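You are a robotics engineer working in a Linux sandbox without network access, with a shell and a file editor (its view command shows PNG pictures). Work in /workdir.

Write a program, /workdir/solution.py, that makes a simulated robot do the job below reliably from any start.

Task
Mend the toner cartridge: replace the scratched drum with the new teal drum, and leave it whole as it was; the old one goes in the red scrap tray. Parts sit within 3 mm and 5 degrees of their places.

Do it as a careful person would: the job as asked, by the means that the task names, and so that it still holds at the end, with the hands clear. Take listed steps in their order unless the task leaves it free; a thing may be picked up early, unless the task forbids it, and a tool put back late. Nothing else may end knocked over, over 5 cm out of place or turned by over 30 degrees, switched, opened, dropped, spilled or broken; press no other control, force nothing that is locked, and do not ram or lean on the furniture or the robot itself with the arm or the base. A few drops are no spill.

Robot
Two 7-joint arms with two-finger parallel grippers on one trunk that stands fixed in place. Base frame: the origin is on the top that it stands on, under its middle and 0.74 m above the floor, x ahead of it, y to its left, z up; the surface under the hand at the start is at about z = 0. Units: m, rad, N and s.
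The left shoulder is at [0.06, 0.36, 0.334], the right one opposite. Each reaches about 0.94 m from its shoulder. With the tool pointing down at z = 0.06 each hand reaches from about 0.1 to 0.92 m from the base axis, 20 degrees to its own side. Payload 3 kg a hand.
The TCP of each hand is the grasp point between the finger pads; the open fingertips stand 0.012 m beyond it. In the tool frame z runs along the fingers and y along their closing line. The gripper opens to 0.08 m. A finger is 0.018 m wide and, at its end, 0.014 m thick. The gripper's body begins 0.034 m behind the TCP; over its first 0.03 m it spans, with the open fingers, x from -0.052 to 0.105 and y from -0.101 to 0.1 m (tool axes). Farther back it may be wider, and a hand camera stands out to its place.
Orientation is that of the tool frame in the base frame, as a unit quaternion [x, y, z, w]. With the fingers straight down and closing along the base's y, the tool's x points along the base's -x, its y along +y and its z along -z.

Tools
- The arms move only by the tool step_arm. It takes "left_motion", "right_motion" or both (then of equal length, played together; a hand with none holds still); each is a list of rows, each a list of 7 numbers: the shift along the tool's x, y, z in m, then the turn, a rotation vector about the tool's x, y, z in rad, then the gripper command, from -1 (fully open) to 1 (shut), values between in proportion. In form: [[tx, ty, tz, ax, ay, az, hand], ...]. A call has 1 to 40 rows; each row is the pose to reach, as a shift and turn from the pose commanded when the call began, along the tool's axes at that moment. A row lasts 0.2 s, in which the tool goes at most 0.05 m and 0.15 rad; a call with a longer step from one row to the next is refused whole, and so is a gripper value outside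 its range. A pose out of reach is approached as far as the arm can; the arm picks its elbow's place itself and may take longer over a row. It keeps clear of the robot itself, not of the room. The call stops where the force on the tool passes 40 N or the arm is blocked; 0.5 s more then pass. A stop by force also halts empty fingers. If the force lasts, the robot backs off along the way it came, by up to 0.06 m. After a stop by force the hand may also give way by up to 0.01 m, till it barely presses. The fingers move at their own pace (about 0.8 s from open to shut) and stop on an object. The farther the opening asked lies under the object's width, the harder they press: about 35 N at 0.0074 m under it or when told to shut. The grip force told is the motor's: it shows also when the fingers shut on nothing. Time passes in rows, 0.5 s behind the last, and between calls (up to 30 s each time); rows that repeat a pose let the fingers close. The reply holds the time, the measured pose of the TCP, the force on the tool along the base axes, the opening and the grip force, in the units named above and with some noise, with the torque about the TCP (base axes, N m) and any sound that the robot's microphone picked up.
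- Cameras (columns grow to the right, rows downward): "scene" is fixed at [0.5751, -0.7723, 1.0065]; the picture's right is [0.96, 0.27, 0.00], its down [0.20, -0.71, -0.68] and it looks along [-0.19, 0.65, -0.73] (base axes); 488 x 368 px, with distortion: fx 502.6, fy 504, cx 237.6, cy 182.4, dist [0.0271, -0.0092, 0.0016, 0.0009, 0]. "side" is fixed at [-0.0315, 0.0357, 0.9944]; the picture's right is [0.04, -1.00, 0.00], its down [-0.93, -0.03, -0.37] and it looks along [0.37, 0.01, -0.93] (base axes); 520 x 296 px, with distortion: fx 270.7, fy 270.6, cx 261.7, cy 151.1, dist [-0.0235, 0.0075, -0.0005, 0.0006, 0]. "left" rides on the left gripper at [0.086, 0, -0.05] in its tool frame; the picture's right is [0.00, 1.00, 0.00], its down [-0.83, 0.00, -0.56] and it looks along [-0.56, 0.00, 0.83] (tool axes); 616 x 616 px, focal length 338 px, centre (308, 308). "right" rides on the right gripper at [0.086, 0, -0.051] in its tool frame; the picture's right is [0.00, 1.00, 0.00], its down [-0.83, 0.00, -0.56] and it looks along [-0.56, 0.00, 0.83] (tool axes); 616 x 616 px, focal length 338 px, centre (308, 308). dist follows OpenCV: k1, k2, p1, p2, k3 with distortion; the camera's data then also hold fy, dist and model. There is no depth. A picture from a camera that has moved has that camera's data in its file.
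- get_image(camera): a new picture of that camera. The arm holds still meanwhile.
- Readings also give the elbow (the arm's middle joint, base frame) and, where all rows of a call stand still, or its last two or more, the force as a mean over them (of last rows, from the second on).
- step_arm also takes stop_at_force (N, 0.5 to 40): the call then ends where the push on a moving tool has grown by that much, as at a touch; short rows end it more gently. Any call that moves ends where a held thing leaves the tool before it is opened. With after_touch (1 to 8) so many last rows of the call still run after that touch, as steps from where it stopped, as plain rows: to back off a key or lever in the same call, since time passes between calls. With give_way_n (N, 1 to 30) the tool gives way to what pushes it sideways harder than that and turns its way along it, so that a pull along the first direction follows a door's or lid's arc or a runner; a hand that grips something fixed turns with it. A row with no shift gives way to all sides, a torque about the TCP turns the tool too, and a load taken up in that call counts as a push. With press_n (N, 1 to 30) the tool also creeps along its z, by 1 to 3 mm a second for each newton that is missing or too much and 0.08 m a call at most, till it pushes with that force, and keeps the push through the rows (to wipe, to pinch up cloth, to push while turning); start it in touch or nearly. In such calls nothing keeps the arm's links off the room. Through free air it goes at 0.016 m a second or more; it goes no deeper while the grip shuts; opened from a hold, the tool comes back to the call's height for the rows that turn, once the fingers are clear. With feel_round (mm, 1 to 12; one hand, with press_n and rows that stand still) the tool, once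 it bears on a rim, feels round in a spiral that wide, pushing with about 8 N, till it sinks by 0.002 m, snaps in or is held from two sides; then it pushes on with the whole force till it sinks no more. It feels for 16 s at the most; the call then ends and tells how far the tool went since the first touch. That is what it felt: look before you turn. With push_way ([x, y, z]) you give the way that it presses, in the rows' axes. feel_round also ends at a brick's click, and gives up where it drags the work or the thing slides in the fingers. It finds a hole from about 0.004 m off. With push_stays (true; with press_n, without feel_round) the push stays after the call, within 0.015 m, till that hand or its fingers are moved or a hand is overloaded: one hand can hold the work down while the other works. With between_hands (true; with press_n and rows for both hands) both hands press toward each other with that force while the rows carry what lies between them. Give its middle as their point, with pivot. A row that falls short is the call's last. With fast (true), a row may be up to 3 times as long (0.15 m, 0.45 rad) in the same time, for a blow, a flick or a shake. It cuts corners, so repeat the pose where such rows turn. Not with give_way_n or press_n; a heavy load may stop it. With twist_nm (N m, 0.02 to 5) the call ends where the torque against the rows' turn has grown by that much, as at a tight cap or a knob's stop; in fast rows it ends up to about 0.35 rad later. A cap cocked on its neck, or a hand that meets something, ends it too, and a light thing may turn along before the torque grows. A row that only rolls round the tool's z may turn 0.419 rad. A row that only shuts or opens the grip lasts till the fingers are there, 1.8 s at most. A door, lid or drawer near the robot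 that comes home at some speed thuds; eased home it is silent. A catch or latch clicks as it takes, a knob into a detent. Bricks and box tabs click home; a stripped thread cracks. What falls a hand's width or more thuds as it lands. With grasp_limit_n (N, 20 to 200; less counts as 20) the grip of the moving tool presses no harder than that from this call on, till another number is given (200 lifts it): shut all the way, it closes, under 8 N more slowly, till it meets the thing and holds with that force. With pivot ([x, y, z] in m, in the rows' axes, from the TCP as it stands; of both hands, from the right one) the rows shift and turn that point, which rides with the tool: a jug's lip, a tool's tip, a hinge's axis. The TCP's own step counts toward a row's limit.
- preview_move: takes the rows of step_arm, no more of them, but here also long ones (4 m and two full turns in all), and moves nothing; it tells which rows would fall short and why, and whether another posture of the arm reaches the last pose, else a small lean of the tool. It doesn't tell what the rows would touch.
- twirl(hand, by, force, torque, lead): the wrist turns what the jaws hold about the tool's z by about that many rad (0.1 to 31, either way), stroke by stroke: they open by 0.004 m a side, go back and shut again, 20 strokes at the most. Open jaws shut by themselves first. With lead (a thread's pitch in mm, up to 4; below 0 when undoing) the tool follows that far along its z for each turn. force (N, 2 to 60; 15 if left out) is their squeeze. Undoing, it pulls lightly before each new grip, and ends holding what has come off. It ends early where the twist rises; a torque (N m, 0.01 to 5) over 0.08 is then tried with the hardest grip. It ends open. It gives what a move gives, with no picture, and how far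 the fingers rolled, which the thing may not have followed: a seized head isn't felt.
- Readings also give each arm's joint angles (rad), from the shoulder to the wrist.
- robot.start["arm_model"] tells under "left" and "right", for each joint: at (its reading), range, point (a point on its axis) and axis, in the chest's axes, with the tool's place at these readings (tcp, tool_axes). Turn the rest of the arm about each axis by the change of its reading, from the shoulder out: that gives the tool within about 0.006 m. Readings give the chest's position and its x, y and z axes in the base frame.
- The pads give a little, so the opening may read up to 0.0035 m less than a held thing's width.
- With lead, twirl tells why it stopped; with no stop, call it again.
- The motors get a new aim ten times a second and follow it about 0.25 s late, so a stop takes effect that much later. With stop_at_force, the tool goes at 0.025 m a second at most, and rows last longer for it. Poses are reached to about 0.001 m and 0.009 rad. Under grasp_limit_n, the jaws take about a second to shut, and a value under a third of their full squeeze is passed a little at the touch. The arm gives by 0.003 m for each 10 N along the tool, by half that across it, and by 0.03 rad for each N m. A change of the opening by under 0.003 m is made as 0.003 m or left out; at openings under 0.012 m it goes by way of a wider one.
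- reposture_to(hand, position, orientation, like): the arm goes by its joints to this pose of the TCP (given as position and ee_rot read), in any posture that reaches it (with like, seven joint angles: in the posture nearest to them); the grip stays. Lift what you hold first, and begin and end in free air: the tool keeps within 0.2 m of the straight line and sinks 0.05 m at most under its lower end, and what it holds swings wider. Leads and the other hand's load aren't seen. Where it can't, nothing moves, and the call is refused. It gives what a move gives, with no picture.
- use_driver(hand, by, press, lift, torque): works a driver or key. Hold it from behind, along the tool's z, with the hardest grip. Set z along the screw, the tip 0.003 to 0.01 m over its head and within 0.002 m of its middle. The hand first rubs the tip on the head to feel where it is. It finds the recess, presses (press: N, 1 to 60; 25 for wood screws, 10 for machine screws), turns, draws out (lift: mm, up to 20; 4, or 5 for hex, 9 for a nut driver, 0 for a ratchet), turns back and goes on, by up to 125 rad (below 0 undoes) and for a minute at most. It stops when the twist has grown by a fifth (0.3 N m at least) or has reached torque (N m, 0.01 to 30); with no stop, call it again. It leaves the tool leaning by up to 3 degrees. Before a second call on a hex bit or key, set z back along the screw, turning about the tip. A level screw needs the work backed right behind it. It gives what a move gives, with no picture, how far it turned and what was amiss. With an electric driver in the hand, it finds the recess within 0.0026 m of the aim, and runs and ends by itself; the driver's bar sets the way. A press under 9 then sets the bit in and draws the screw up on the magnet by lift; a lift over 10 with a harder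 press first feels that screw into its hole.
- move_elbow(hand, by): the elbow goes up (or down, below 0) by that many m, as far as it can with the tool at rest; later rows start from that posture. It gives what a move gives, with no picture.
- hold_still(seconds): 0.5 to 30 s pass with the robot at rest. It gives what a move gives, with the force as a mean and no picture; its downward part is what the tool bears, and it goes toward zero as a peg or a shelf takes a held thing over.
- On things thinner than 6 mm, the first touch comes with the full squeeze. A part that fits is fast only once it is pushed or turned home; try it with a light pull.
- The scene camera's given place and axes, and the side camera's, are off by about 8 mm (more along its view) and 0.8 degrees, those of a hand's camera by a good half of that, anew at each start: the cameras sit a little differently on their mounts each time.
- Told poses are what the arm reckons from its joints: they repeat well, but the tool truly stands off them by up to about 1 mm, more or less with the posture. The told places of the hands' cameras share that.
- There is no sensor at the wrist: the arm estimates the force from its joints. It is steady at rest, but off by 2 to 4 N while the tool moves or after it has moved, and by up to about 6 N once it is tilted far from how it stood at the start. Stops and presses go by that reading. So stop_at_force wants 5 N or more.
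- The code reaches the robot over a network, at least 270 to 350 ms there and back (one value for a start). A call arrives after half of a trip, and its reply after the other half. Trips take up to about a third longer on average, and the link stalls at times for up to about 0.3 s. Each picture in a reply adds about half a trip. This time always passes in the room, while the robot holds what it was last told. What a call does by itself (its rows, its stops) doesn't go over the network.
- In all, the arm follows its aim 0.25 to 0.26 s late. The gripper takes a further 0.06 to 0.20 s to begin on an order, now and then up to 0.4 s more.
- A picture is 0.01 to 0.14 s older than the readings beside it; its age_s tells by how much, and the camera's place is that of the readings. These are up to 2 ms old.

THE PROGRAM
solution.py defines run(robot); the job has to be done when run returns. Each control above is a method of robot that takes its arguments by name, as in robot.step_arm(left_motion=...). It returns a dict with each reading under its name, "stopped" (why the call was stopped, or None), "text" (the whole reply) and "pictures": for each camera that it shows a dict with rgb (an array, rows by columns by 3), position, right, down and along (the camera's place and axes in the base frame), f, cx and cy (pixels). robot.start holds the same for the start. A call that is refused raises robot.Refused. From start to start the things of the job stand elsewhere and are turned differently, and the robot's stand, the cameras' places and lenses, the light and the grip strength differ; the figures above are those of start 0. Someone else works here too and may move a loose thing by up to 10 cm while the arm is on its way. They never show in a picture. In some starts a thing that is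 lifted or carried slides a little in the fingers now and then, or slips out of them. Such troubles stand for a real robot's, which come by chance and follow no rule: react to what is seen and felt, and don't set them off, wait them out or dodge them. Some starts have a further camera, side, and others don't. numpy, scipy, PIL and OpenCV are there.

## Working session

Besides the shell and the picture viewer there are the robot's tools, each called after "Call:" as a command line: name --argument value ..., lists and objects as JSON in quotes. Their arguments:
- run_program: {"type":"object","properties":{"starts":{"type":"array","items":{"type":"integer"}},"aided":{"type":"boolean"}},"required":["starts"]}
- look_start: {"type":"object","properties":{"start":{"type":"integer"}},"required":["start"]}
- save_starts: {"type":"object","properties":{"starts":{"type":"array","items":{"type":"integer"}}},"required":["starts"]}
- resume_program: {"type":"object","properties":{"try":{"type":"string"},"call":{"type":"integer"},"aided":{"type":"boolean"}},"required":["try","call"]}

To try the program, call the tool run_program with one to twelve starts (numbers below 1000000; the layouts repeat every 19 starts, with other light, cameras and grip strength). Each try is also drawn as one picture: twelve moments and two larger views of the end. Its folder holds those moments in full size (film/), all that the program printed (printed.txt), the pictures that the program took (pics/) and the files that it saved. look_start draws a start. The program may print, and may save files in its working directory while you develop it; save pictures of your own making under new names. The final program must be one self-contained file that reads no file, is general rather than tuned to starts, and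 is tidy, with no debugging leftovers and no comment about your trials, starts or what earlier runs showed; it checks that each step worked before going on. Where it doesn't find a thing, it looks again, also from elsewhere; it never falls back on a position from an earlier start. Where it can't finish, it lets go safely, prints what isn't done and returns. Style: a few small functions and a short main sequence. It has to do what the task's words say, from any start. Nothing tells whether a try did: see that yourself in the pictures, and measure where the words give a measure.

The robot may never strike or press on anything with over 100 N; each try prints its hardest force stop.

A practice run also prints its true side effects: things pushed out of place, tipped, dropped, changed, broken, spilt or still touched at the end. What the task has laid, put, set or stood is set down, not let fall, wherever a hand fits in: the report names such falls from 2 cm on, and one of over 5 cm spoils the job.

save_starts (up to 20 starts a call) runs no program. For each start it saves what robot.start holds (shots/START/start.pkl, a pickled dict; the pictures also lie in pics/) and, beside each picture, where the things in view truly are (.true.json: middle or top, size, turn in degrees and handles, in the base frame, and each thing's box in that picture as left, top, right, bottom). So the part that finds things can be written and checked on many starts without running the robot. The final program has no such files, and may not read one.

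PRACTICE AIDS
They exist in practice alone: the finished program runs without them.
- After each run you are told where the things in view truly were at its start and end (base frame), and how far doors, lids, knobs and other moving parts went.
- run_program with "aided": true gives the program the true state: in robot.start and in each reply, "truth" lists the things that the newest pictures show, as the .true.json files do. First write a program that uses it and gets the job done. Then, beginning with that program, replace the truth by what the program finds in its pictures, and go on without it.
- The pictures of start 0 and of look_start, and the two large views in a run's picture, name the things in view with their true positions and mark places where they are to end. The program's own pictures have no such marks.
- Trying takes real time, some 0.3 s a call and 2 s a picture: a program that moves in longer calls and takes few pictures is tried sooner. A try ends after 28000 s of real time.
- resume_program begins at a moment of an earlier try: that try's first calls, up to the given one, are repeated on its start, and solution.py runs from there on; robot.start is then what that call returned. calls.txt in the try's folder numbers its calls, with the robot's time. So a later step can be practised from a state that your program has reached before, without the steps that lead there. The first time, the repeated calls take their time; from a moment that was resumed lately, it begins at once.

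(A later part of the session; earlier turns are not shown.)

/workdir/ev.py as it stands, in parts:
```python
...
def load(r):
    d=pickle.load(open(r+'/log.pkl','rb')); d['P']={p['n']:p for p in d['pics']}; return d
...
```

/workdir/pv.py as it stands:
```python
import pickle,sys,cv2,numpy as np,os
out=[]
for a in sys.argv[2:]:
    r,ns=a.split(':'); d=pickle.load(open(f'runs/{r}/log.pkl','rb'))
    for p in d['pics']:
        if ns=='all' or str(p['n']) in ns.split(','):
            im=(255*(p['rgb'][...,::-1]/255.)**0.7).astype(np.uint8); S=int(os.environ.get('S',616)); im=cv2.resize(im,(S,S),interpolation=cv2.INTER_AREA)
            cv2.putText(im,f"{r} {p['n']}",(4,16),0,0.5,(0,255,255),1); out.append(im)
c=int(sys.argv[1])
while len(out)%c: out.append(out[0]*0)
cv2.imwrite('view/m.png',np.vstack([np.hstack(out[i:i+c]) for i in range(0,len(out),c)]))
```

Call:
run_program --starts '[6,201,202,203,204,205,206,207,208,209,210,211]' --aided true

```text
start 6: the program ran to its end; ended at 545 s after 331 calls; force stops 2, the hardest at 45 N; side effects: none; picture: runs/042_start6/film.png
truly, at the start (base frame, m): new teal drum middle [0.23, 0.029, 0.026], turned -93.0 degrees; bearing cap middle [0.098, 0.223, 0.046], turned -90.0 degrees; bearing cap middle [0.098, -0.043, 0.046], turned -90.0 degrees; drum guard middle [0.107, 0.09, 0.057], turned -90.0 degrees; scratched drum middle [0.098, 0.09, 0.034], turned -90.0 degrees; tray top [0.338, 0.09, 0.004], turned -90.0 degrees; cartridge leaflet middle [0.521, 0.089, 0.133], turned -88.0 degrees; red scrap tray middle [0.338, 0.09, 0.015], turned -90.0 degrees; drum cradle middle [0.23, 0.029, 0.012], turned -93.0 degrees; six key cap middle [0.234, -0.158, 0.014], turned -90.0 degrees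; lock key cap middle [0.234, -0.2, 0.014], turned -90.0 degrees; zero key cap middle [0.192, -0.15, 0.014], turned -90.0 degrees; key chart middle [0.429, -0.36, 0.133], turned -90.0 degrees; refilled toner cartridge middle [0.126, 0.09, 0.025], turned -90.0 degrees
truly, at the end (base frame, m): new teal drum middle [0.098, 0.09, 0.034], turned -90.0 degrees; bearing cap middle [0.097, 0.223, 0.046], turned -90.0 degrees; bearing cap middle [0.098, -0.043, 0.046], turned -90.0 degrees; drum guard middle [0.106, 0.09, 0.057], turned -90.0 degrees; scratched drum middle [0.333, 0.09, 0.017], turned -90.0 degrees; tray top [0.338, 0.09, 0.004], turned -90.0 degrees; red scrap tray middle [0.338, 0.09, 0.015], turned -90.0 degrees; drum cradle middle [0.23, 0.029, 0.012], turned -93.0 degrees; refilled toner cartridge middle [0.126, 0.09, 0.025], turned -90.0 degrees; cartridge leaflet middle [0.521, 0.089, 0.133], turned -88.0 degrees; six key cap middle [0.234, -0.158, 0.014], turned -90.0 degrees; zero key cap middle [0.192, -0.15, 0.014], turned -90.0 degrees; back key cap middle [0.15, -0.158, 0.014], turned -90.0 degrees; lock key cap middle [0.234, -0.2, 0.014], turned -90.0 degrees; minus key cap middle [0.192, -0.2, 0.014], turned -90.0 degrees; key drying rack middle [0.196, -0.2, 0.007], turned -90.0 degrees
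The cartridge is mended.

start 201: the program ran to its end; ended at 457 s after 277 calls; force stops 0; side effects: none; picture: runs/042_start201/film.png
truly, at the start (base frame, m): new teal drum middle [0.33, 0.116, 0.026], turned -96.0 degrees; bearing cap middle [0.198, 0.173, 0.046], turned -90.0 degrees; bearing cap middle [0.198, -0.093, 0.046], turned -90.0 degrees; drum guard middle [0.207, 0.04, 0.057], turned -90.0 degrees; scratched drum middle [0.198, 0.04, 0.034], turned -90.0 degrees; tray top [0.438, 0.04, 0.004], turned -90.0 degrees; cartridge leaflet middle [0.593, 0.062, 0.133], turned -90.0 degrees; red scrap tray middle [0.438, 0.04, 0.015], turned -90.0 degrees; key chart middle [0.529, -0.41, 0.133], turned -90.0 degrees; six key cap middle [0.334, -0.208, 0.014], turned -90.0 degrees; lock key cap middle [0.334, -0.25, 0.014], turned -90.0 degrees; zero key cap middle [0.292, -0.2, 0.014], turned -90.0 degrees; drum cradle middle [0.33, 0.116, 0.012], turned -96.0 degrees; point key cap middle [0.334, -0.292, 0.014], turned -90.0 degrees; minus key cap middle [0.292, -0.25, 0.014], turned -90.0 degrees
truly, at the end (base frame, m): new teal drum middle [0.197, 0.041, 0.034], turned -90.0 degrees; bearing cap middle [0.198, 0.174, 0.046], turned -90.0 degrees; bearing cap middle [0.197, -0.092, 0.046], turned -91.0 degrees; drum guard middle [0.206, 0.041, 0.057], turned -90.0 degrees; scratched drum middle [0.433, 0.04, 0.017], turned -90.0 degrees; tray top [0.438, 0.04, 0.004], turned -90.0 degrees; refilled toner cartridge middle [0.226, 0.041, 0.025], turned -90.0 degrees; drum cradle middle [0.33, 0.116, 0.012], turned -96.0 degrees; red scrap tray middle [0.438, 0.04, 0.015], turned -90.0 degrees; cartridge leaflet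 middle [0.594, 0.062, 0.133], turned -90.0 degrees; zero key cap middle [0.292, -0.2, 0.014], turned -90.0 degrees; back key cap middle [0.25, -0.208, 0.014], turned -90.0 degrees; six key cap middle [0.334, -0.208, 0.014], turned -90.0 degrees; minus key cap middle [0.292, -0.25, 0.014], turned -90.0 degrees; eight key cap middle [0.25, -0.25, 0.014], turned -90.0 degrees; lock key cap middle [0.334, -0.25, 0.014], turned -90.0 degrees
The cartridge is mended.

start 202: the program ran to its end; ended at 473 s after 267 calls; force stops 0; side effects: none; picture: runs/042_start202/film.png
truly, at the start (base frame, m): new teal drum middle [0.279, -0.025, 0.026], turned -94.0 degrees; bearing cap middle [0.148, 0.173, 0.046], turned -90.0 degrees; bearing cap middle [0.148, -0.093, 0.046], turned -90.0 degrees; drum guard middle [0.157, 0.04, 0.057], turned -90.0 degrees; scratched drum middle [0.148, 0.04, 0.034], turned -90.0 degrees; tray top [0.388, 0.04, 0.004], turned -90.0 degrees; six key cap middle [0.284, -0.208, 0.014], turned -90.0 degrees; lock key cap middle [0.284, -0.25, 0.014], turned -90.0 degrees; key chart middle [0.479, -0.41, 0.133], turned -90.0 degrees; red scrap tray middle [0.388, 0.04, 0.015], turned -90.0 degrees; zero key cap middle [0.242, -0.2, 0.014], turned -90.0 degrees; point key cap middle [0.284, -0.292, 0.014], turned -90.0 degrees; cartridge leaflet middle [0.556, 0.139, 0.133], turned -87.0 degrees; drum cradle middle [0.279, -0.025, 0.012], turned -94.0 degrees; minus key cap middle [0.242, -0.25, 0.014], turned -90.0 degrees; key drying rack middle [0.246, -0.25, 0.007], turned -90.0 degrees
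truly, at the end (base frame, m): new teal drum middle [0.145, 0.041, 0.034], turned -90.0 degrees; bearing cap middle [0.145, 0.174, 0.046], turned -90.0 degrees; bearing cap middle [0.144, -0.092, 0.046], turned -90.0 degrees; drum guard middle [0.154, 0.041, 0.057], turned -90.0 degrees; scratched drum middle [0.383, 0.04, 0.017], turned -90.0 degrees; tray top [0.388, 0.04, 0.004], turned -90.0 degrees; refilled toner cartridge middle [0.173, 0.041, 0.025], turned -90.0 degrees; drum cradle middle [0.28, -0.025, 0.012], turned -94.0 degrees; red scrap tray middle [0.388, 0.04, 0.015], turned -90.0 degrees; cartridge leaflet middle [0.556, 0.139, 0.133], turned -87.0 degrees; zero key cap middle [0.242, -0.2, 0.014], turned -90.0 degrees; six key cap middle [0.284, -0.208, 0.014], turned -90.0 degrees; back key cap middle [0.2, -0.208, 0.014], turned -90.0 degrees; lock key cap middle [0.284, -0.25, 0.014], turned -90.0 degrees; minus key cap middle [0.242, -0.25, 0.014], turned -90.0 degrees; eight key cap middle [0.2, -0.25, 0.014], turned -90.0 degrees
The cartridge is mended.

start 203: the program ran to its end; ended at 473 s after 270 calls; force stops 0; side effects: none; picture: runs/042_start203/film.png
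truly, at the start (base frame, m): new teal drum middle [0.117, 0.003, 0.013], turned -96.0 degrees; bearing cap middle [0.198, 0.173, 0.046], turned -90.0 degrees; bearing cap middle [0.198, -0.093, 0.046], turned -90.0 degrees; drum guard middle [0.207, 0.04, 0.057], turned -90.0 degrees; scratched drum middle [0.198, 0.04, 0.034], turned -90.0 degrees; tray top [0.438, 0.04, 0.004], turned -90.0 degrees; cartridge leaflet middle [0.601, 0.091, 0.133], turned -92.0 degrees; red scrap tray middle [0.438, 0.04, 0.015], turned -90.0 degrees; drum cradle middle [0.338, 0.04, 0.012], turned -90.0 degrees; key chart middle [0.529, -0.41, 0.133], turned -90.0 degrees; refilled toner cartridge middle [0.227, 0.04, 0.025], turned -90.0 degrees; six key cap middle [0.334, -0.208, 0.014], turned -90.0 degrees; lock key cap middle [0.334, -0.25, 0.014], turned -90.0 degrees
truly, at the end (base frame, m): new teal drum middle [0.197, 0.041, 0.034], turned -90.0 degrees; bearing cap middle [0.197, 0.174, 0.046], turned -90.0 degrees; bearing cap middle [0.196, -0.092, 0.046], turned -90.0 degrees; drum guard middle [0.206, 0.041, 0.057], turned -90.0 degrees; scratched drum middle [0.433, 0.04, 0.017], turned -90.0 degrees; tray top [0.438, 0.04, 0.004], turned -90.0 degrees; refilled toner cartridge middle [0.225, 0.041, 0.025], turned -90.0 degrees; drum cradle middle [0.338, 0.04, 0.012], turned -90.0 degrees; red scrap tray middle [0.438, 0.04, 0.015], turned -90.0 degrees; cartridge leaflet middle [0.601, 0.091, 0.133], turned -92.0 degrees; zero key cap middle [0.292, -0.2, 0.014], turned -90.0 degrees; back key cap middle [0.25, -0.208, 0.014], turned -90.0 degrees; six key cap middle [0.334, -0.208, 0.014], turned -90.0 degrees; minus key cap middle [0.292, -0.25, 0.014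], turned -90.0 degrees; eight key cap middle [0.25, -0.25, 0.014], turned -90.0 degrees; lock key cap middle [0.334, -0.25, 0.014], turned -90.0 degrees
The cartridge is mended.

start 204: the program ran to its end; ended at 496 s after 267 calls; force stops 0; side effects: none; picture: runs/042_start204/film.png
truly, at the start (base frame, m): new teal drum middle [0.275, 0.048, 0.026], turned -92.0 degrees; bearing cap middle [0.148, 0.173, 0.046], turned -90.0 degrees; bearing cap middle [0.148, -0.093, 0.046], turned -90.0 degrees; drum guard middle [0.157, 0.04, 0.057], turned -90.0 degrees; tray top [0.388, 0.04, 0.004], turned -90.0 degrees; cartridge leaflet middle [0.566, 0.035, 0.133], turned -90.0 degrees; red scrap tray middle [0.388, 0.04, 0.015], turned -90.0 degrees; key chart middle [0.479, -0.41, 0.133], turned -90.0 degrees; six key cap middle [0.284, -0.208, 0.014], turned -90.0 degrees
truly, at the end (base frame, m): new teal drum middle [0.143, 0.04, 0.034], turned -90.0 degrees; bearing cap middle [0.143, 0.173, 0.046], turned -90.0 degrees; bearing cap middle [0.144, -0.093, 0.046], turned -89.0 degrees; drum guard middle [0.153, 0.04, 0.057], turned -90.0 degrees; scratched drum middle [0.383, 0.04, 0.017], turned -90.0 degrees; tray top [0.388, 0.04, 0.004], turned -90.0 degrees; drum cradle middle [0.275, 0.048, 0.012], turned -92.0 degrees; refilled toner cartridge middle [0.172, 0.04, 0.025], turned -90.0 degrees; red scrap tray middle [0.388, 0.04, 0.015], turned -90.0 degrees; cartridge leaflet middle [0.566, 0.035, 0.133], turned -90.0 degrees; zero key cap middle [0.242, -0.2, 0.014], turned -90.0 degrees; six key cap middle [0.284, -0.208, 0.014], turned -90.0 degrees; back key cap middle [0.2, -0.208, 0.014], turned -90.0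 degrees; lock key cap middle [0.284, -0.25, 0.014], turned -90.0 degrees; minus key cap middle [0.242, -0.25, 0.014], turned -90.0 degrees; eight key cap middle [0.2, -0.25, 0.014], turned -90.0 degrees
The cartridge is mended.

start 205: the program ran to its end; ended at 461 s after 283 calls; force stops 0; side effects: none; picture: runs/042_start205/film.png
truly, at the start (base frame, m): new teal drum middle [0.337, 0.037, 0.026], turned -96.0 degrees; bearing cap middle [0.198, 0.173, 0.046], turned -90.0 degrees; bearing cap middle [0.198, -0.093, 0.046], turned -90.0 degrees; drum guard middle [0.207, 0.04, 0.057], turned -90.0 degrees; scratched drum middle [0.198, 0.04, 0.034], turned -90.0 degrees; tray top [0.438, 0.04, 0.004], turned -90.0 degrees; cartridge leaflet middle [0.597, 0.041, 0.133], turned -91.0 degrees; six key cap middle [0.334, -0.208, 0.014], turned -90.0 degrees; lock key cap middle [0.334, -0.25, 0.014], turned -90.0 degrees; red scrap tray middle [0.438, 0.04, 0.015], turned -90.0 degrees; zero key cap middle [0.292, -0.2, 0.014], turned -90.0 degrees; point key cap middle [0.334, -0.292, 0.014], turned -90.0 degrees; minus key cap middle [0.292, -0.25, 0.014], turned -90.0 degrees; key drying rack middle [0.296, -0.25, 0.007], turned -90.0 degrees; drum cradle middle [0.337, 0.037, 0.012], turned -96.0 degrees; back key cap middle [0.25, -0.208, 0.014], turned -90.0 degrees
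truly, at the end (base frame, m): new teal drum middle [0.192, 0.042, 0.034], turned -90.0 degrees; bearing cap middle [0.193, 0.175, 0.046], turned -91.0 degrees; bearing cap middle [0.191, -0.091, 0.046], turned -90.0 degrees; drum guard middle [0.201, 0.042, 0.057], turned -91.0 degrees; scratched drum middle [0.431, 0.04, 0.017], turned -90.0 degrees; tray top [0.438, 0.04, 0.004], turned -90.0 degrees; refilled toner cartridge middle [0.22, 0.042, 0.025], turned -90.0 degrees; drum cradle middle [0.337, 0.037, 0.012], turned -96.0 degrees; red scrap tray middle [0.438, 0.04, 0.015], turned -90.0 degrees; cartridge leaflet middle [0.597, 0.041, 0.133], turned -91.0 degrees; zero key cap middle [0.292, -0.2, 0.014], turned -90.0 degrees; back key cap middle [0.25, -0.208, 0.014], turned -90.0 degrees; six key cap middle [0.334, -0.208, 0.014], turned -90.0 degrees; minus key cap middle [0.292, -0.25, 0.014], turned -90.0 degrees; eight key cap middle [0.25, -0.25, 0.014], turned -90.0 degrees; lock key cap middle [0.334, -0.25, 0.014], turned -90.0 degrees
The cartridge is mended.

start 206: the program ran to its end; ended at 492 s after 283 calls; force stops 0; side effects: none; picture: runs/042_start206/film.png
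truly, at the start (base frame, m): new teal drum middle [0.341, 0.037, 0.026], turned -95.0 degrees; bearing cap middle [0.198, 0.173, 0.046], turned -90.0 degrees; bearing cap middle [0.198, -0.093, 0.046], turned -90.0 degrees; drum guard middle [0.207, 0.04, 0.057], turned -90.0 degrees; scratched drum middle [0.198, 0.04, 0.034], turned -90.0 degrees; tray top [0.438, 0.04, 0.004], turned -90.0 degrees; cartridge leaflet middle [0.62, 0.056, 0.133], turned -92.0 degrees; red scrap tray middle [0.438, 0.04, 0.015], turned -90.0 degrees; key chart middle [0.529, -0.41, 0.133], turned -90.0 degrees; six key cap middle [0.334, -0.208, 0.014], turned -90.0 degrees; lock key cap middle [0.334, -0.25, 0.014], turned -90.0 degrees; drum cradle middle [0.341, 0.037, 0.012], turned -95.0 degrees; zero key cap middle [0.292, -0.2, 0.014], turned -90.0 degrees; point key cap middle [0.334, -0.292, 0.014], turned -90.0 degrees
truly, at the end (base frame, m): new teal drum middle [0.194, 0.041, 0.034], turned -91.0 degrees; bearing cap middle [0.195, 0.174, 0.046], turned -91.0 degrees; bearing cap middle [0.192, -0.092, 0.046], turned -91.0 degrees; drum guard middle [0.203, 0.04, 0.057], turned -91.0 degrees; scratched drum middle [0.434, 0.04, 0.017], turned -90.0 degrees; tray top [0.438, 0.04, 0.004], turned -90.0 degrees; refilled toner cartridge middle [0.222, 0.04, 0.025], turned -91.0 degrees; drum cradle middle [0.34, 0.037, 0.012], turned -95.0 degrees; red scrap tray middle [0.438, 0.04, 0.015], turned -90.0 degrees; cartridge leaflet middle [0.62, 0.056, 0.133], turned -92.0 degrees; zero key cap middle [0.292, -0.2, 0.014], turned -90.0 degrees; back key cap middle [0.25, -0.208, 0.014], turned -90.0 degrees; six key cap middle [0.334, -0.208, 0.014], turned -90.0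 degrees; minus key cap middle [0.292, -0.25, 0.014], turned -90.0 degrees; eight key cap middle [0.25, -0.25, 0.014], turned -90.0 degrees; lock key cap middle [0.334, -0.25, 0.014], turned -90.0 degrees
The cartridge is mended.

start 207: the program ran to its end; ended at 513 s after 302 calls; force stops 0; side effects: none; picture: runs/042_start207/film.png
truly, at the start (base frame, m): new teal drum middle [0.347, 0.127, 0.026], turned -89.0 degrees; bearing cap middle [0.198, 0.273, 0.046], turned -90.0 degrees; bearing cap middle [0.198, 0.007, 0.046], turned -90.0 degrees; drum guard middle [0.207, 0.14, 0.057], turned -90.0 degrees; scratched drum middle [0.198, 0.14, 0.034], turned -90.0 degrees; tray top [0.438, 0.14, 0.004], turned -90.0 degrees; cartridge leaflet middle [0.6, 0.177, 0.133], turned -88.0 degrees; red scrap tray middle [0.438, 0.14, 0.015], turned -90.0 degrees; drum cradle middle [0.347, 0.127, 0.012], turned -89.0 degrees; six key cap middle [0.334, -0.108, 0.014], turned -90.0 degrees; key chart middle [0.529, -0.31, 0.133], turned -90.0 degrees
truly, at the end (base frame, m): new teal drum middle [0.196, 0.141, 0.034], turned -90.0 degrees; bearing cap middle [0.197, 0.273, 0.046], turned -91.0 degrees; bearing cap middle [0.196, 0.007, 0.046], turned -90.0 degrees; drum guard middle [0.205, 0.14, 0.057], turned -90.0 degrees; scratched drum middle [0.433, 0.139, 0.017], turned -90.0 degrees; tray top [0.438, 0.14, 0.004], turned -90.0 degrees; refilled toner cartridge middle [0.225, 0.14, 0.025], turned -90.0 degrees; drum cradle middle [0.347, 0.126, 0.012], turned -89.0 degrees; zero key cap middle [0.292, -0.1, 0.014], turned -90.0 degrees; red scrap tray middle [0.438, 0.14, 0.015], turned -90.0 degrees; back key cap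 middle [0.25, -0.108, 0.014], turned -90.0 degrees; six key cap middle [0.334, -0.108, 0.014], turned -90.0 degrees; minus key cap middle [0.292, -0.15, 0.014], turned -90.0 degrees; eight key cap middle [0.25, -0.15, 0.014], turned -90.0 degrees; lock key cap middle [0.334, -0.15, 0.014], turned -90.0 degrees; key drying rack middle [0.296, -0.15, 0.007], turned -90.0 degrees
The cartridge is mended.

start 208: the program ran to its end; ended at 462 s after 267 calls; force stops 0; side effects: none; picture: runs/042_start208/film.png
truly, at the start (base frame, m): new teal drum middle [0.353, 0.023, 0.026], turned -89.0 degrees; bearing cap middle [0.198, 0.173, 0.046], turned -90.0 degrees; bearing cap middle [0.198, -0.093, 0.046], turned -90.0 degrees; drum guard middle [0.207, 0.04, 0.057], turned -90.0 degrees; scratched drum middle [0.198, 0.04, 0.034], turned -90.0 degrees; tray top [0.438, 0.04, 0.004], turned -90.0 degrees; cartridge leaflet middle [0.616, 0.061, 0.133], turned -87.0 degrees; red scrap tray middle [0.438, 0.04, 0.015], turned -90.0 degrees; six key cap middle [0.334, -0.208, 0.014], turned -90.0 degrees; drum cradle middle [0.353, 0.023, 0.012], turned -89.0 degrees; lock key cap middle [0.334, -0.25, 0.014], turned -90.0 degrees; key chart middle [0.529, -0.41, 0.133], turned -90.0 degrees; zero key cap middle [0.292, -0.2, 0.014], turned -90.0 degrees; point key cap middle [0.334, -0.292, 0.014], turned -90.0 degrees; minus key cap middle [0.292, -0.25, 0.014], turned -90.0 degrees; key drying rack middle [0.296, -0.25, 0.007], turned -90.0 degrees
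truly, at the end (base frame, m): new teal drum middle [0.195, 0.04, 0.034], turned -90.0 degrees; bearing cap middle [0.195, 0.174, 0.046], turned -90.0 degrees; bearing cap middle [0.194, -0.092, 0.046], turned -90.0 degrees; drum guard middle [0.203, 0.041, 0.057], turned -90.0 degrees; scratched drum middle [0.433, 0.04, 0.017], turned -90.0 degrees; tray top [0.438, 0.04, 0.004], turned -90.0 degrees; refilled toner cartridge middle [0.223, 0.041, 0.025], turned -90.0 degrees; drum cradle middle [0.353, 0.023, 0.012], turned -89.0 degrees; red scrap tray middle [0.438, 0.04, 0.015], turned -90.0 degrees; cartridge leaflet middle [0.616, 0.061, 0.133], turned -87.0 degrees; zero key cap middle [0.292, -0.2, 0.014], turned -90.0 degrees; back key cap middle [0.25, -0.208, 0.014], turned -90.0 degrees; six key cap middle [0.334, -0.208, 0.014], turned -90.0 degrees; minus key cap middle [0.292, -0.25, 0.014], turned -90.0 degrees; eight key cap middle [0.25, -0.25, 0.014], turned -90.0 degrees; lock key cap middle [0.334, -0.25, 0.014], turned -90.0 degrees
The cartridge is mended.

start 209: the program ran to its end; ended at 476 s after 281 calls; force stops 0; side effects: none; picture: runs/042_start209/film.png
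truly, at the start (base frame, m): new teal drum middle [0.338, 0.096, 0.026], turned -84.0 degrees; bearing cap middle [0.198, 0.173, 0.046], turned -90.0 degrees; bearing cap middle [0.198, -0.093, 0.046], turned -90.0 degrees; drum guard middle [0.207, 0.04, 0.057], turned -90.0 degrees; scratched drum middle [0.198, 0.04, 0.034], turned -90.0 degrees; tray top [0.438, 0.04, 0.004], turned -90.0 degrees; cartridge leaflet middle [0.611, 0.096, 0.133], turned -92.0 degrees; red scrap tray middle [0.438, 0.04, 0.015], turned -90.0 degrees; six key cap middle [0.334, -0.208, 0.014], turned -90.0 degrees; key chart middle [0.529, -0.41, 0.133], turned -90.0 degrees; lock key cap middle [0.334, -0.25, 0.014], turned -90.0 degrees; zero key cap middle [0.292, -0.2, 0.014], turned -90.0 degrees; point key cap middle [0.334, -0.292, 0.014], turned -90.0 degrees; minus key cap middle [0.292, -0.25, 0.014], turned -90.0 degrees; drum cradle middle [0.338, 0.096, 0.012], turned -84.0 degrees; key drying rack middle [0.296, -0.25, 0.007], turned -90.0 degrees
truly, at the end (base frame, m): new teal drum middle [0.197, 0.04, 0.034], turned -90.0 degrees; bearing cap middle [0.197, 0.173, 0.046], turned -90.0 degrees; bearing cap middle [0.199, -0.093, 0.046], turned -89.0 degrees; drum guard middle [0.207, 0.04, 0.057], turned -89.0 degrees; scratched drum middle [0.433, 0.04, 0.017], turned -90.0 degrees; tray top [0.438, 0.04, 0.004], turned -90.0 degrees; refilled toner cartridge middle [0.226, 0.04, 0.025], turned -90.0 degrees; drum cradle middle [0.338, 0.096, 0.012], turned -84.0 degrees; red scrap tray middle [0.438, 0.04, 0.015], turned -90.0 degrees; cartridge leaflet middle [0.611, 0.096, 0.133], turned -92.0 degrees; zero key cap middle [0.292, -0.2, 0.014], turned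 -90.0 degrees; back key cap middle [0.25, -0.208, 0.014], turned -90.0 degrees; six key cap middle [0.334, -0.208, 0.014], turned -90.0 degrees; minus key cap middle [0.292, -0.25, 0.014], turned -90.0 degrees; eight key cap middle [0.25, -0.25, 0.014], turned -90.0 degrees; lock key cap middle [0.334, -0.25, 0.014], turned -90.0 degrees
The cartridge is mended.

start 210: the program ran to its end; ended at 1507 s after 834 calls; force stops 1, the hardest at 41 N; side effects: tc body was pushed out of place; picture: runs/042_start210/film.png
truly, at the start (base frame, m): new teal drum middle [0.242, 0.133, 0.026], turned -96.0 degrees; bearing cap middle [0.098, 0.223, 0.046], turned -90.0 degrees; bearing cap middle [0.098, -0.043, 0.046], turned -90.0 degrees; drum guard middle [0.107, 0.09, 0.057], turned -90.0 degrees; scratched drum middle [0.098, 0.09, 0.034], turned -90.0 degrees; tray top [0.338, 0.09, 0.004], turned -90.0 degrees; cartridge leaflet middle [0.511, 0.127, 0.133], turned -87.0 degrees; red scrap tray middle [0.338, 0.09, 0.015], turned -90.0 degrees
truly, at the end (base frame, m): new teal drum middle [0.101, 0.031, 0.034], turned -90.0 degrees; bearing cap middle [0.1, 0.163, 0.046], turned -90.0 degrees; bearing cap middle [0.101, -0.103, 0.046], turned -90.0 degrees; drum guard middle [0.11, 0.03, 0.057], turned -90.0 degrees; scratched drum middle [0.333, 0.091, 0.017], turned -90.0 degrees; tray top [0.338, 0.09, 0.004], turned -90.0 degrees; red scrap tray middle [0.338, 0.09, 0.015], turned -90.0 degrees; drum cradle middle [0.243, 0.133, 0.012], turned -97.0 degrees; refilled toner cartridge middle [0.129, 0.03, 0.025], turned -90.0 degrees; cartridge leaflet middle [0.511, 0.127, 0.133], turned -87.0 degrees; six key cap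 middle [0.234, -0.158, 0.014], turned -90.0 degrees; zero key cap middle [0.192, -0.15, 0.014], turned -90.0 degrees; back key cap middle [0.15, -0.158, 0.014], turned -90.0 degrees; lock key cap middle [0.234, -0.2, 0.014], turned -90.0 degrees; minus key cap middle [0.192, -0.2, 0.014], turned -90.0 degrees; key drying rack middle [0.196, -0.2, 0.007], turned -90.0 degrees
vision 21 cartridge [ 1.6 -1.  -2.5  0.1]
vision 76 cartridge [ 1.1 -0.8 -3.3  0.4]
Trying again: there is no free place for the guard
vision 155 guard [ 3.8 -1.  -0.4  0.1]
vision 296 cartridge [ 1.6 -2.7 -0.1 -0.4]
Trying again: the cap does not go into its seat
Trying again: the cap does not go into its seat
Trying again: the cap does not go into its seat
Trying again: the cap does not go into its seat
Trying again: the cap does not go into its seat
Trying again: the cap does not go into its seat
Trying again: the cap does not go into its seat
Trying again: the cap does not go into its seat
Trying again: the cap does not go into its seat
Trying again: the cap does not go into its seat
Trying again: the cap does not go into its seat
vision 687 guard [ 3.1 -1.7  1.7  0.1]
Trying again: nothing bears the guard
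vision 713 guard [ 3.7 -1.2 -0.5  0. ]
vision 717 cartridge [ 3.1 -1.3 -0.9  0.1]
Trying again: nothing bears the guard
vision 739 guard [ 4.  -0.9 -0.6 -0.1]
Trying again: nothing bears the guard
vision 765 guard [ 3.8 -0.9 -0.3 -0.1]
vision 769 cartridge [ 2.7 -1.6 -0.6 -0.1]
Trying again: nothing bears the guard
vision 791 guard [ 3.5 -1.  -0.6 -0. ]
vision 795 cartridge [ 3.2 -1.7 -0.4 -0.4]
The cartridge is mended.

start 211: the program ran to its end; ended at 531 s after 338 calls; force stops 0; side effects: none; picture: runs/042_start211/film.png
truly, at the start (base frame, m): new teal drum middle [0.323, 0.107, 0.026], turned -90.0 degrees; bearing cap middle [0.198, 0.223, 0.046], turned -90.0 degrees; bearing cap middle [0.198, -0.043, 0.046], turned -90.0 degrees; drum guard middle [0.207, 0.09, 0.057], turned -90.0 degrees; scratched drum middle [0.198, 0.09, 0.034], turned -90.0 degrees; tray top [0.438, 0.09, 0.004], turned -90.0 degrees; cartridge leaflet middle [0.61, 0.09, 0.133], turned -90.0 degrees; red scrap tray middle [0.438, 0.09, 0.015], turned -90.0 degrees; key chart middle [0.529, -0.36, 0.133], turned -90.0 degrees; six key cap middle [0.334, -0.158, 0.014], turned -90.0 degrees; lock key cap middle [0.334, -0.2, 0.014], turned -90.0 degrees; zero key cap middle [0.292, -0.15, 0.014], turned -90.0 degrees; point key cap middle [0.334, -0.242, 0.014], turned -90.0 degrees; drum cradle middle [0.323, 0.107, 0.012], turned -90.0 degrees; minus key cap middle [0.292, -0.2, 0.014], turned -90.0 degrees; key drying rack middle [0.296, -0.2, 0.007], turned -90.0 degrees
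truly, at the end (base frame, m): new teal drum middle [0.197, 0.09, 0.034], turned -90.0 degrees; bearing cap middle [0.196, 0.223, 0.046], turned -90.0 degrees; bearing cap middle [0.197, -0.043, 0.046], turned -90.0 degrees; drum guard middle [0.205, 0.09, 0.057], turned -90.0 degrees; scratched drum middle [0.433, 0.09, 0.017], turned -90.0 degrees; tray top [0.438, 0.09, 0.004], turned -90.0 degrees; refilled toner cartridge middle [0.225, 0.09, 0.025], turned -90.0 degrees; drum cradle middle [0.324, 0.107, 0.012], turned -90.0 degrees; red scrap tray middle [0.438, 0.09, 0.015], turned -90.0 degrees; zero key cap middle [0.292, -0.15, 0.014], turned -90.0 degrees; back key cap middle [0.25, -0.158, 0.014], turned -90.0 degrees; six key cap middle [0.334, -0.158, 0.014], turned -90.0 degrees; cartridge leaflet middle [0.61, 0.09, 0.133], turned -90.0 degrees; minus key cap middle [0.292, -0.2, 0.014], turned -90.0 degrees; eight key cap middle [0.25, -0.2, 0.014], turned -90.0 degrees; lock key cap middle [0.334, -0.2, 0.014], turned -90.0 degrees
Trying again: the fingers missed the guard
vision 261 guard None
The cartridge is mended.
```

```bash
cd /workdir; python3 - <<'E'
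import pickle,numpy as np
np.set_printoptions(precision=4,suppress=True)
import glob
for r in sorted(glob.glob('runs/042_*')):
    d=pickle.load(open(r+'/log.pkl','rb'))
    E={}
    for l in d['looks']:
        if l['pose'] is not None and l['true'] is not None: E.setdefault(l['thing'],[]).append((l['pose']-l['true'])[:3]*1e3)
    print(r, np.round(d['mount']*1e3,1), {k:np.round(np.median(v,0),1).tolist() for k,v in E.items() if k in('cartridge','cap','guard')})
E
python3 pv.py 3 042_start210:7,9,11,13,15,17; python3 lg.py runs/042_start210 0 100 | grep -v reaches | cut -c1-160
```

```text
runs/042_start201 [-1.4  0.9 -7.9  2.2  2.8  5.6] {'cartridge': [0.1, 0.2, -0.2], 'guard': [0.0, -0.0, 1.7], 'cap': [0.1, 0.1, -0.2]}
runs/042_start202 [  2.   -3.7   0.9 -10.1  -1.8  -0. ] {'cartridge': [0.9, -1.0, -0.4], 'guard': [0.2, -1.1, 1.1], 'cap': [-0.0, -1.2, -0.6]}
runs/042_start203 [ 4.1 -0.  -1.9  7.7 -9.1 -2.9] {'cartridge': [-0.1, -0.2, 0.1], 'guard': [-0.2, 0.5, 1.9], 'cap': [-0.1, -0.5, -0.5]}
runs/042_start204 [ 6.2 -4.4 -1.9 -0.6  2.6  5.3] {'cartridge': [0.8, 0.9, 0.0], 'guard': [1.1, 0.8, 2.2], 'cap': [0.4, 0.7, -0.4]}
runs/042_start205 [ 3.2  0.5 -7.8 -4.  -6.2 -3.7] {'cartridge': [-0.4, 0.7, -0.2], 'guard': [-0.6, 0.7, 0.7], 'cap': [-0.6, 0.3, -1.3]}
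runs/042_start206 [-3.4 -1.3  4.5 -3.6 -5.4 -4.9] {'cartridge': [0.5, -0.0, 0.1], 'guard': [0.5, 1.1, 0.9], 'cap': [0.2, -0.1, -0.9]}
runs/042_start207 [  1.9  -1.3   2.7  -3.7 -15.8   5.6] {'cartridge': [0.2, 0.5, -0.1], 'guard': [-1.0, 0.7, 0.5], 'cap': [-0.4, 0.6, -0.4]}
runs/042_start208 [-1.7 -3.2  0.7 -4.4 -4.4  0.1] {'cartridge': [-0.0, -0.3, -0.1], 'guard': [-1.0, -0.4, 1.6], 'cap': [-0.6, -0.7, -0.4]}
runs/042_start209 [ 4.9  1.9 -3.  -4.3 -5.3  9. ] {'cartridge': [1.1, 0.7, -0.2], 'guard': [0.4, 0.7, 0.6], 'cap': [0.1, 0.7, -1.3]}
runs/042_start210 [-2.8 -5.8 -1.5 -0.5  0.9 13.8] {'cartridge': [1.6, -1.8, -0.4], 'guard': [3.7, -1.0, -0.5], 'cap': [1.2, -2.1, -0.2]}
runs/042_start211 [-6.3  2.9 -1.1  5.6  3.2  6. ] {'cartridge': [0.4, -1.2, 0.3], 'guard': [-0.4, -1.2, 0.9], 'cap': [0.2, -1.5, -0.6]}
runs/042_start6 [ 2.3  1.5  6.6  4.  -9.9 -1. ] {'cartridge': [-0.2, -0.0, 0.3], 'guard': [-0.9, 0.0, 1.3], 'cap': [-0.6, 0.4, -0.4]}
1 2s rise>move L [373.7 486.1 400. ]  o79.9 F[-3  0  0]  N[242. 133.  26.] -96/0 C[ 98. 223.  46.] -90/0 C[ 98. -43.  46.] -90/0 G[107.  90.  57.] -90/0 O[98. 9
2 3s rise>move R [550.2  99.5 400.4] e[-0.4 -0.1  0.5] o79.9 F[ 0  1 -1] 
3 5s rise>move L [500.3 399.2 449.7] e[ 0.2 -0.7 -0. ] o0.0 F[-1  1 -2] 
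4 11s withdra>travel>move R [280.7  80.2 300.1] e[0.5 0.1 0.4] o79.9 F[ 0  1 -1]  K[242. 133.  12.] -96/0 B[126.  90.  25.] -90/0
5 12s withdra>repostu R [279.7  79.8 300.2]  o79.9 F[ 1  1 -1] 
6 16s survey>picture>travel>move R [360.6  50.  279.3] e[ 0.6  0.  -0.7] o79.9 F[ 0  1 -2] 
7 survey>picture
8 20s survey>picture>travel>move R [279.8  80.1 300.3] e[-0.2  0.1  0.3] o79.9 F[1 0 0] 
9 survey>picture
10 25s survey>picture>travel>move R [259.3  50.  280.2] e[-0.7  0.   0.2] o79.9 F[-1  1  0] 
11 survey>picture
12 30s survey>picture>travel>move R [280.3   0.1 170. ] e[0.3 0.1 0. ] o79.9 F[ 0  1 -2] 
13 survey>picture
14 32s survey>picture>travel>move R [199.6  79.4 140.3] e[-0.4 -0.6  0.3] o79.9 F[1 0 1] 
15 survey>picture
16 35s survey>picture>travel>move R [299.4 251.2 249.8] e[-0.6  1.2 -0.2] o79.9 F[ 0  1 -1] 
17 survey>picture
34 56s withdra>travel>move R [280.2  80.2 300.6] e[0.2 0.2 0.6] o79.9 F[ 0  0 -1] 
35 57s withdra>repostu R [280.1  80.3 300.6]  o79.9 F[ 0  0 -1] 
46 66s slide>grasp>hover>travel>move R [106.3  92.4  97.9] e[-0.6  0.7 -0.8] o34.8 F[ 0  1 -1] 
47 67s slide>grasp>hover>move R [107.7  91.7  88.8] e[ 0.8 -0.   0.1] o34.8 F[-1  2  0] 
48 70s slide>grasp>feel R [106.4  88.2  67.6] e[-0.5  0.3  0.6] o34.8 F[0 0 0] 
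49 72s slide>grasp>jaws R [106.4  88.1  67.6] e[ 0.  -0.1  0. ] o13.5 F[ 0  1 -1] 
50 76s slide>move R [107.8  27.7  67.7] e[ 0.6 -0.4  0.1] o13.5 F[0 3 0]  C[ 98. 162.  46.] -90/0 C[ 100. -104.   46.] -90/0 G[108.  29.  57.] -90/0 O[99. 29. 3
51 78s slide>release>jaws R [107.8  27.8  67.9] e[0.  0.1 0.2] o35.4 F[-1  3  0]  O[100.  29.  34.] -90/15
52 79s slide>release>move R [107.1  34.5 107.3] e[-0.8 -0.  -0. ] o35.4 F[ 0  1 -1] 
53 82s withdra>travel>move R [280.6  79.8 300.7] e[ 0.6 -0.2  0.7] o35.4 F[-1  0 -2] 
54 83s withdra>repostu R [280.3  79.8 300.5]  o35.4 F[-1  0 -2] 
59 90s withdra>travel>move R [280.4  79.5 300.4] e[ 0.4 -0.5  0.4] o79.7 F[ 0  0 -1] 
60 91s withdra>repostu R [279.9  80.4 300.2]  o79.7 F[ 0 -1 -1] 
61 97s choose_>survey>picture>travel>move R [320.3  49.6 329.6] e[ 0.3 -0.4 -0.4] o79.7 F[-2 -1 -3] 
62 choose_>survey>picture
63 102s choose_>survey>picture>travel>move R [239.2  80.  349.7] e[-0.8  0.  -0.3] o79.7 F[ 1  0 -1] 
64 choose_>survey>picture
65 106s choose_>survey>picture>travel>move R [220.9  49.5 330. ] e[ 0.9 -0.5  0. ] o79.7 F[ 0  3 -2] 
66 choose_>survey>picture
67 111s choose_>survey>picture>travel>move R [239.2   0.1 220.2] e[-0.8  0.1  0.2] o79.7 F[-1  1 -2] 
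68 choose_>survey>picture
69 113s choose_>survey>picture>travel>move R [160.4  80.5 190.9] e[0.4 0.5 0.9] o79.7 F[-1  0 -1] 
70 choose_>survey>picture
71 116s choose_>survey>picture>travel>move R [229.4 197.9 266.5] e[-30.6 -52.1 -33.5] o79.7 F[ 0  0 -2] 
72 choose_>survey>picture
87 136s withdra>travel>move R [279.3  80.4 300.6] e[-0.7  0.4  0.6] o79.7 F[ 0  0 -1] 
88 137s withdra>repostu R [280.   80.1 299.7]  o79.7 F[ 0  1 -1] 
```

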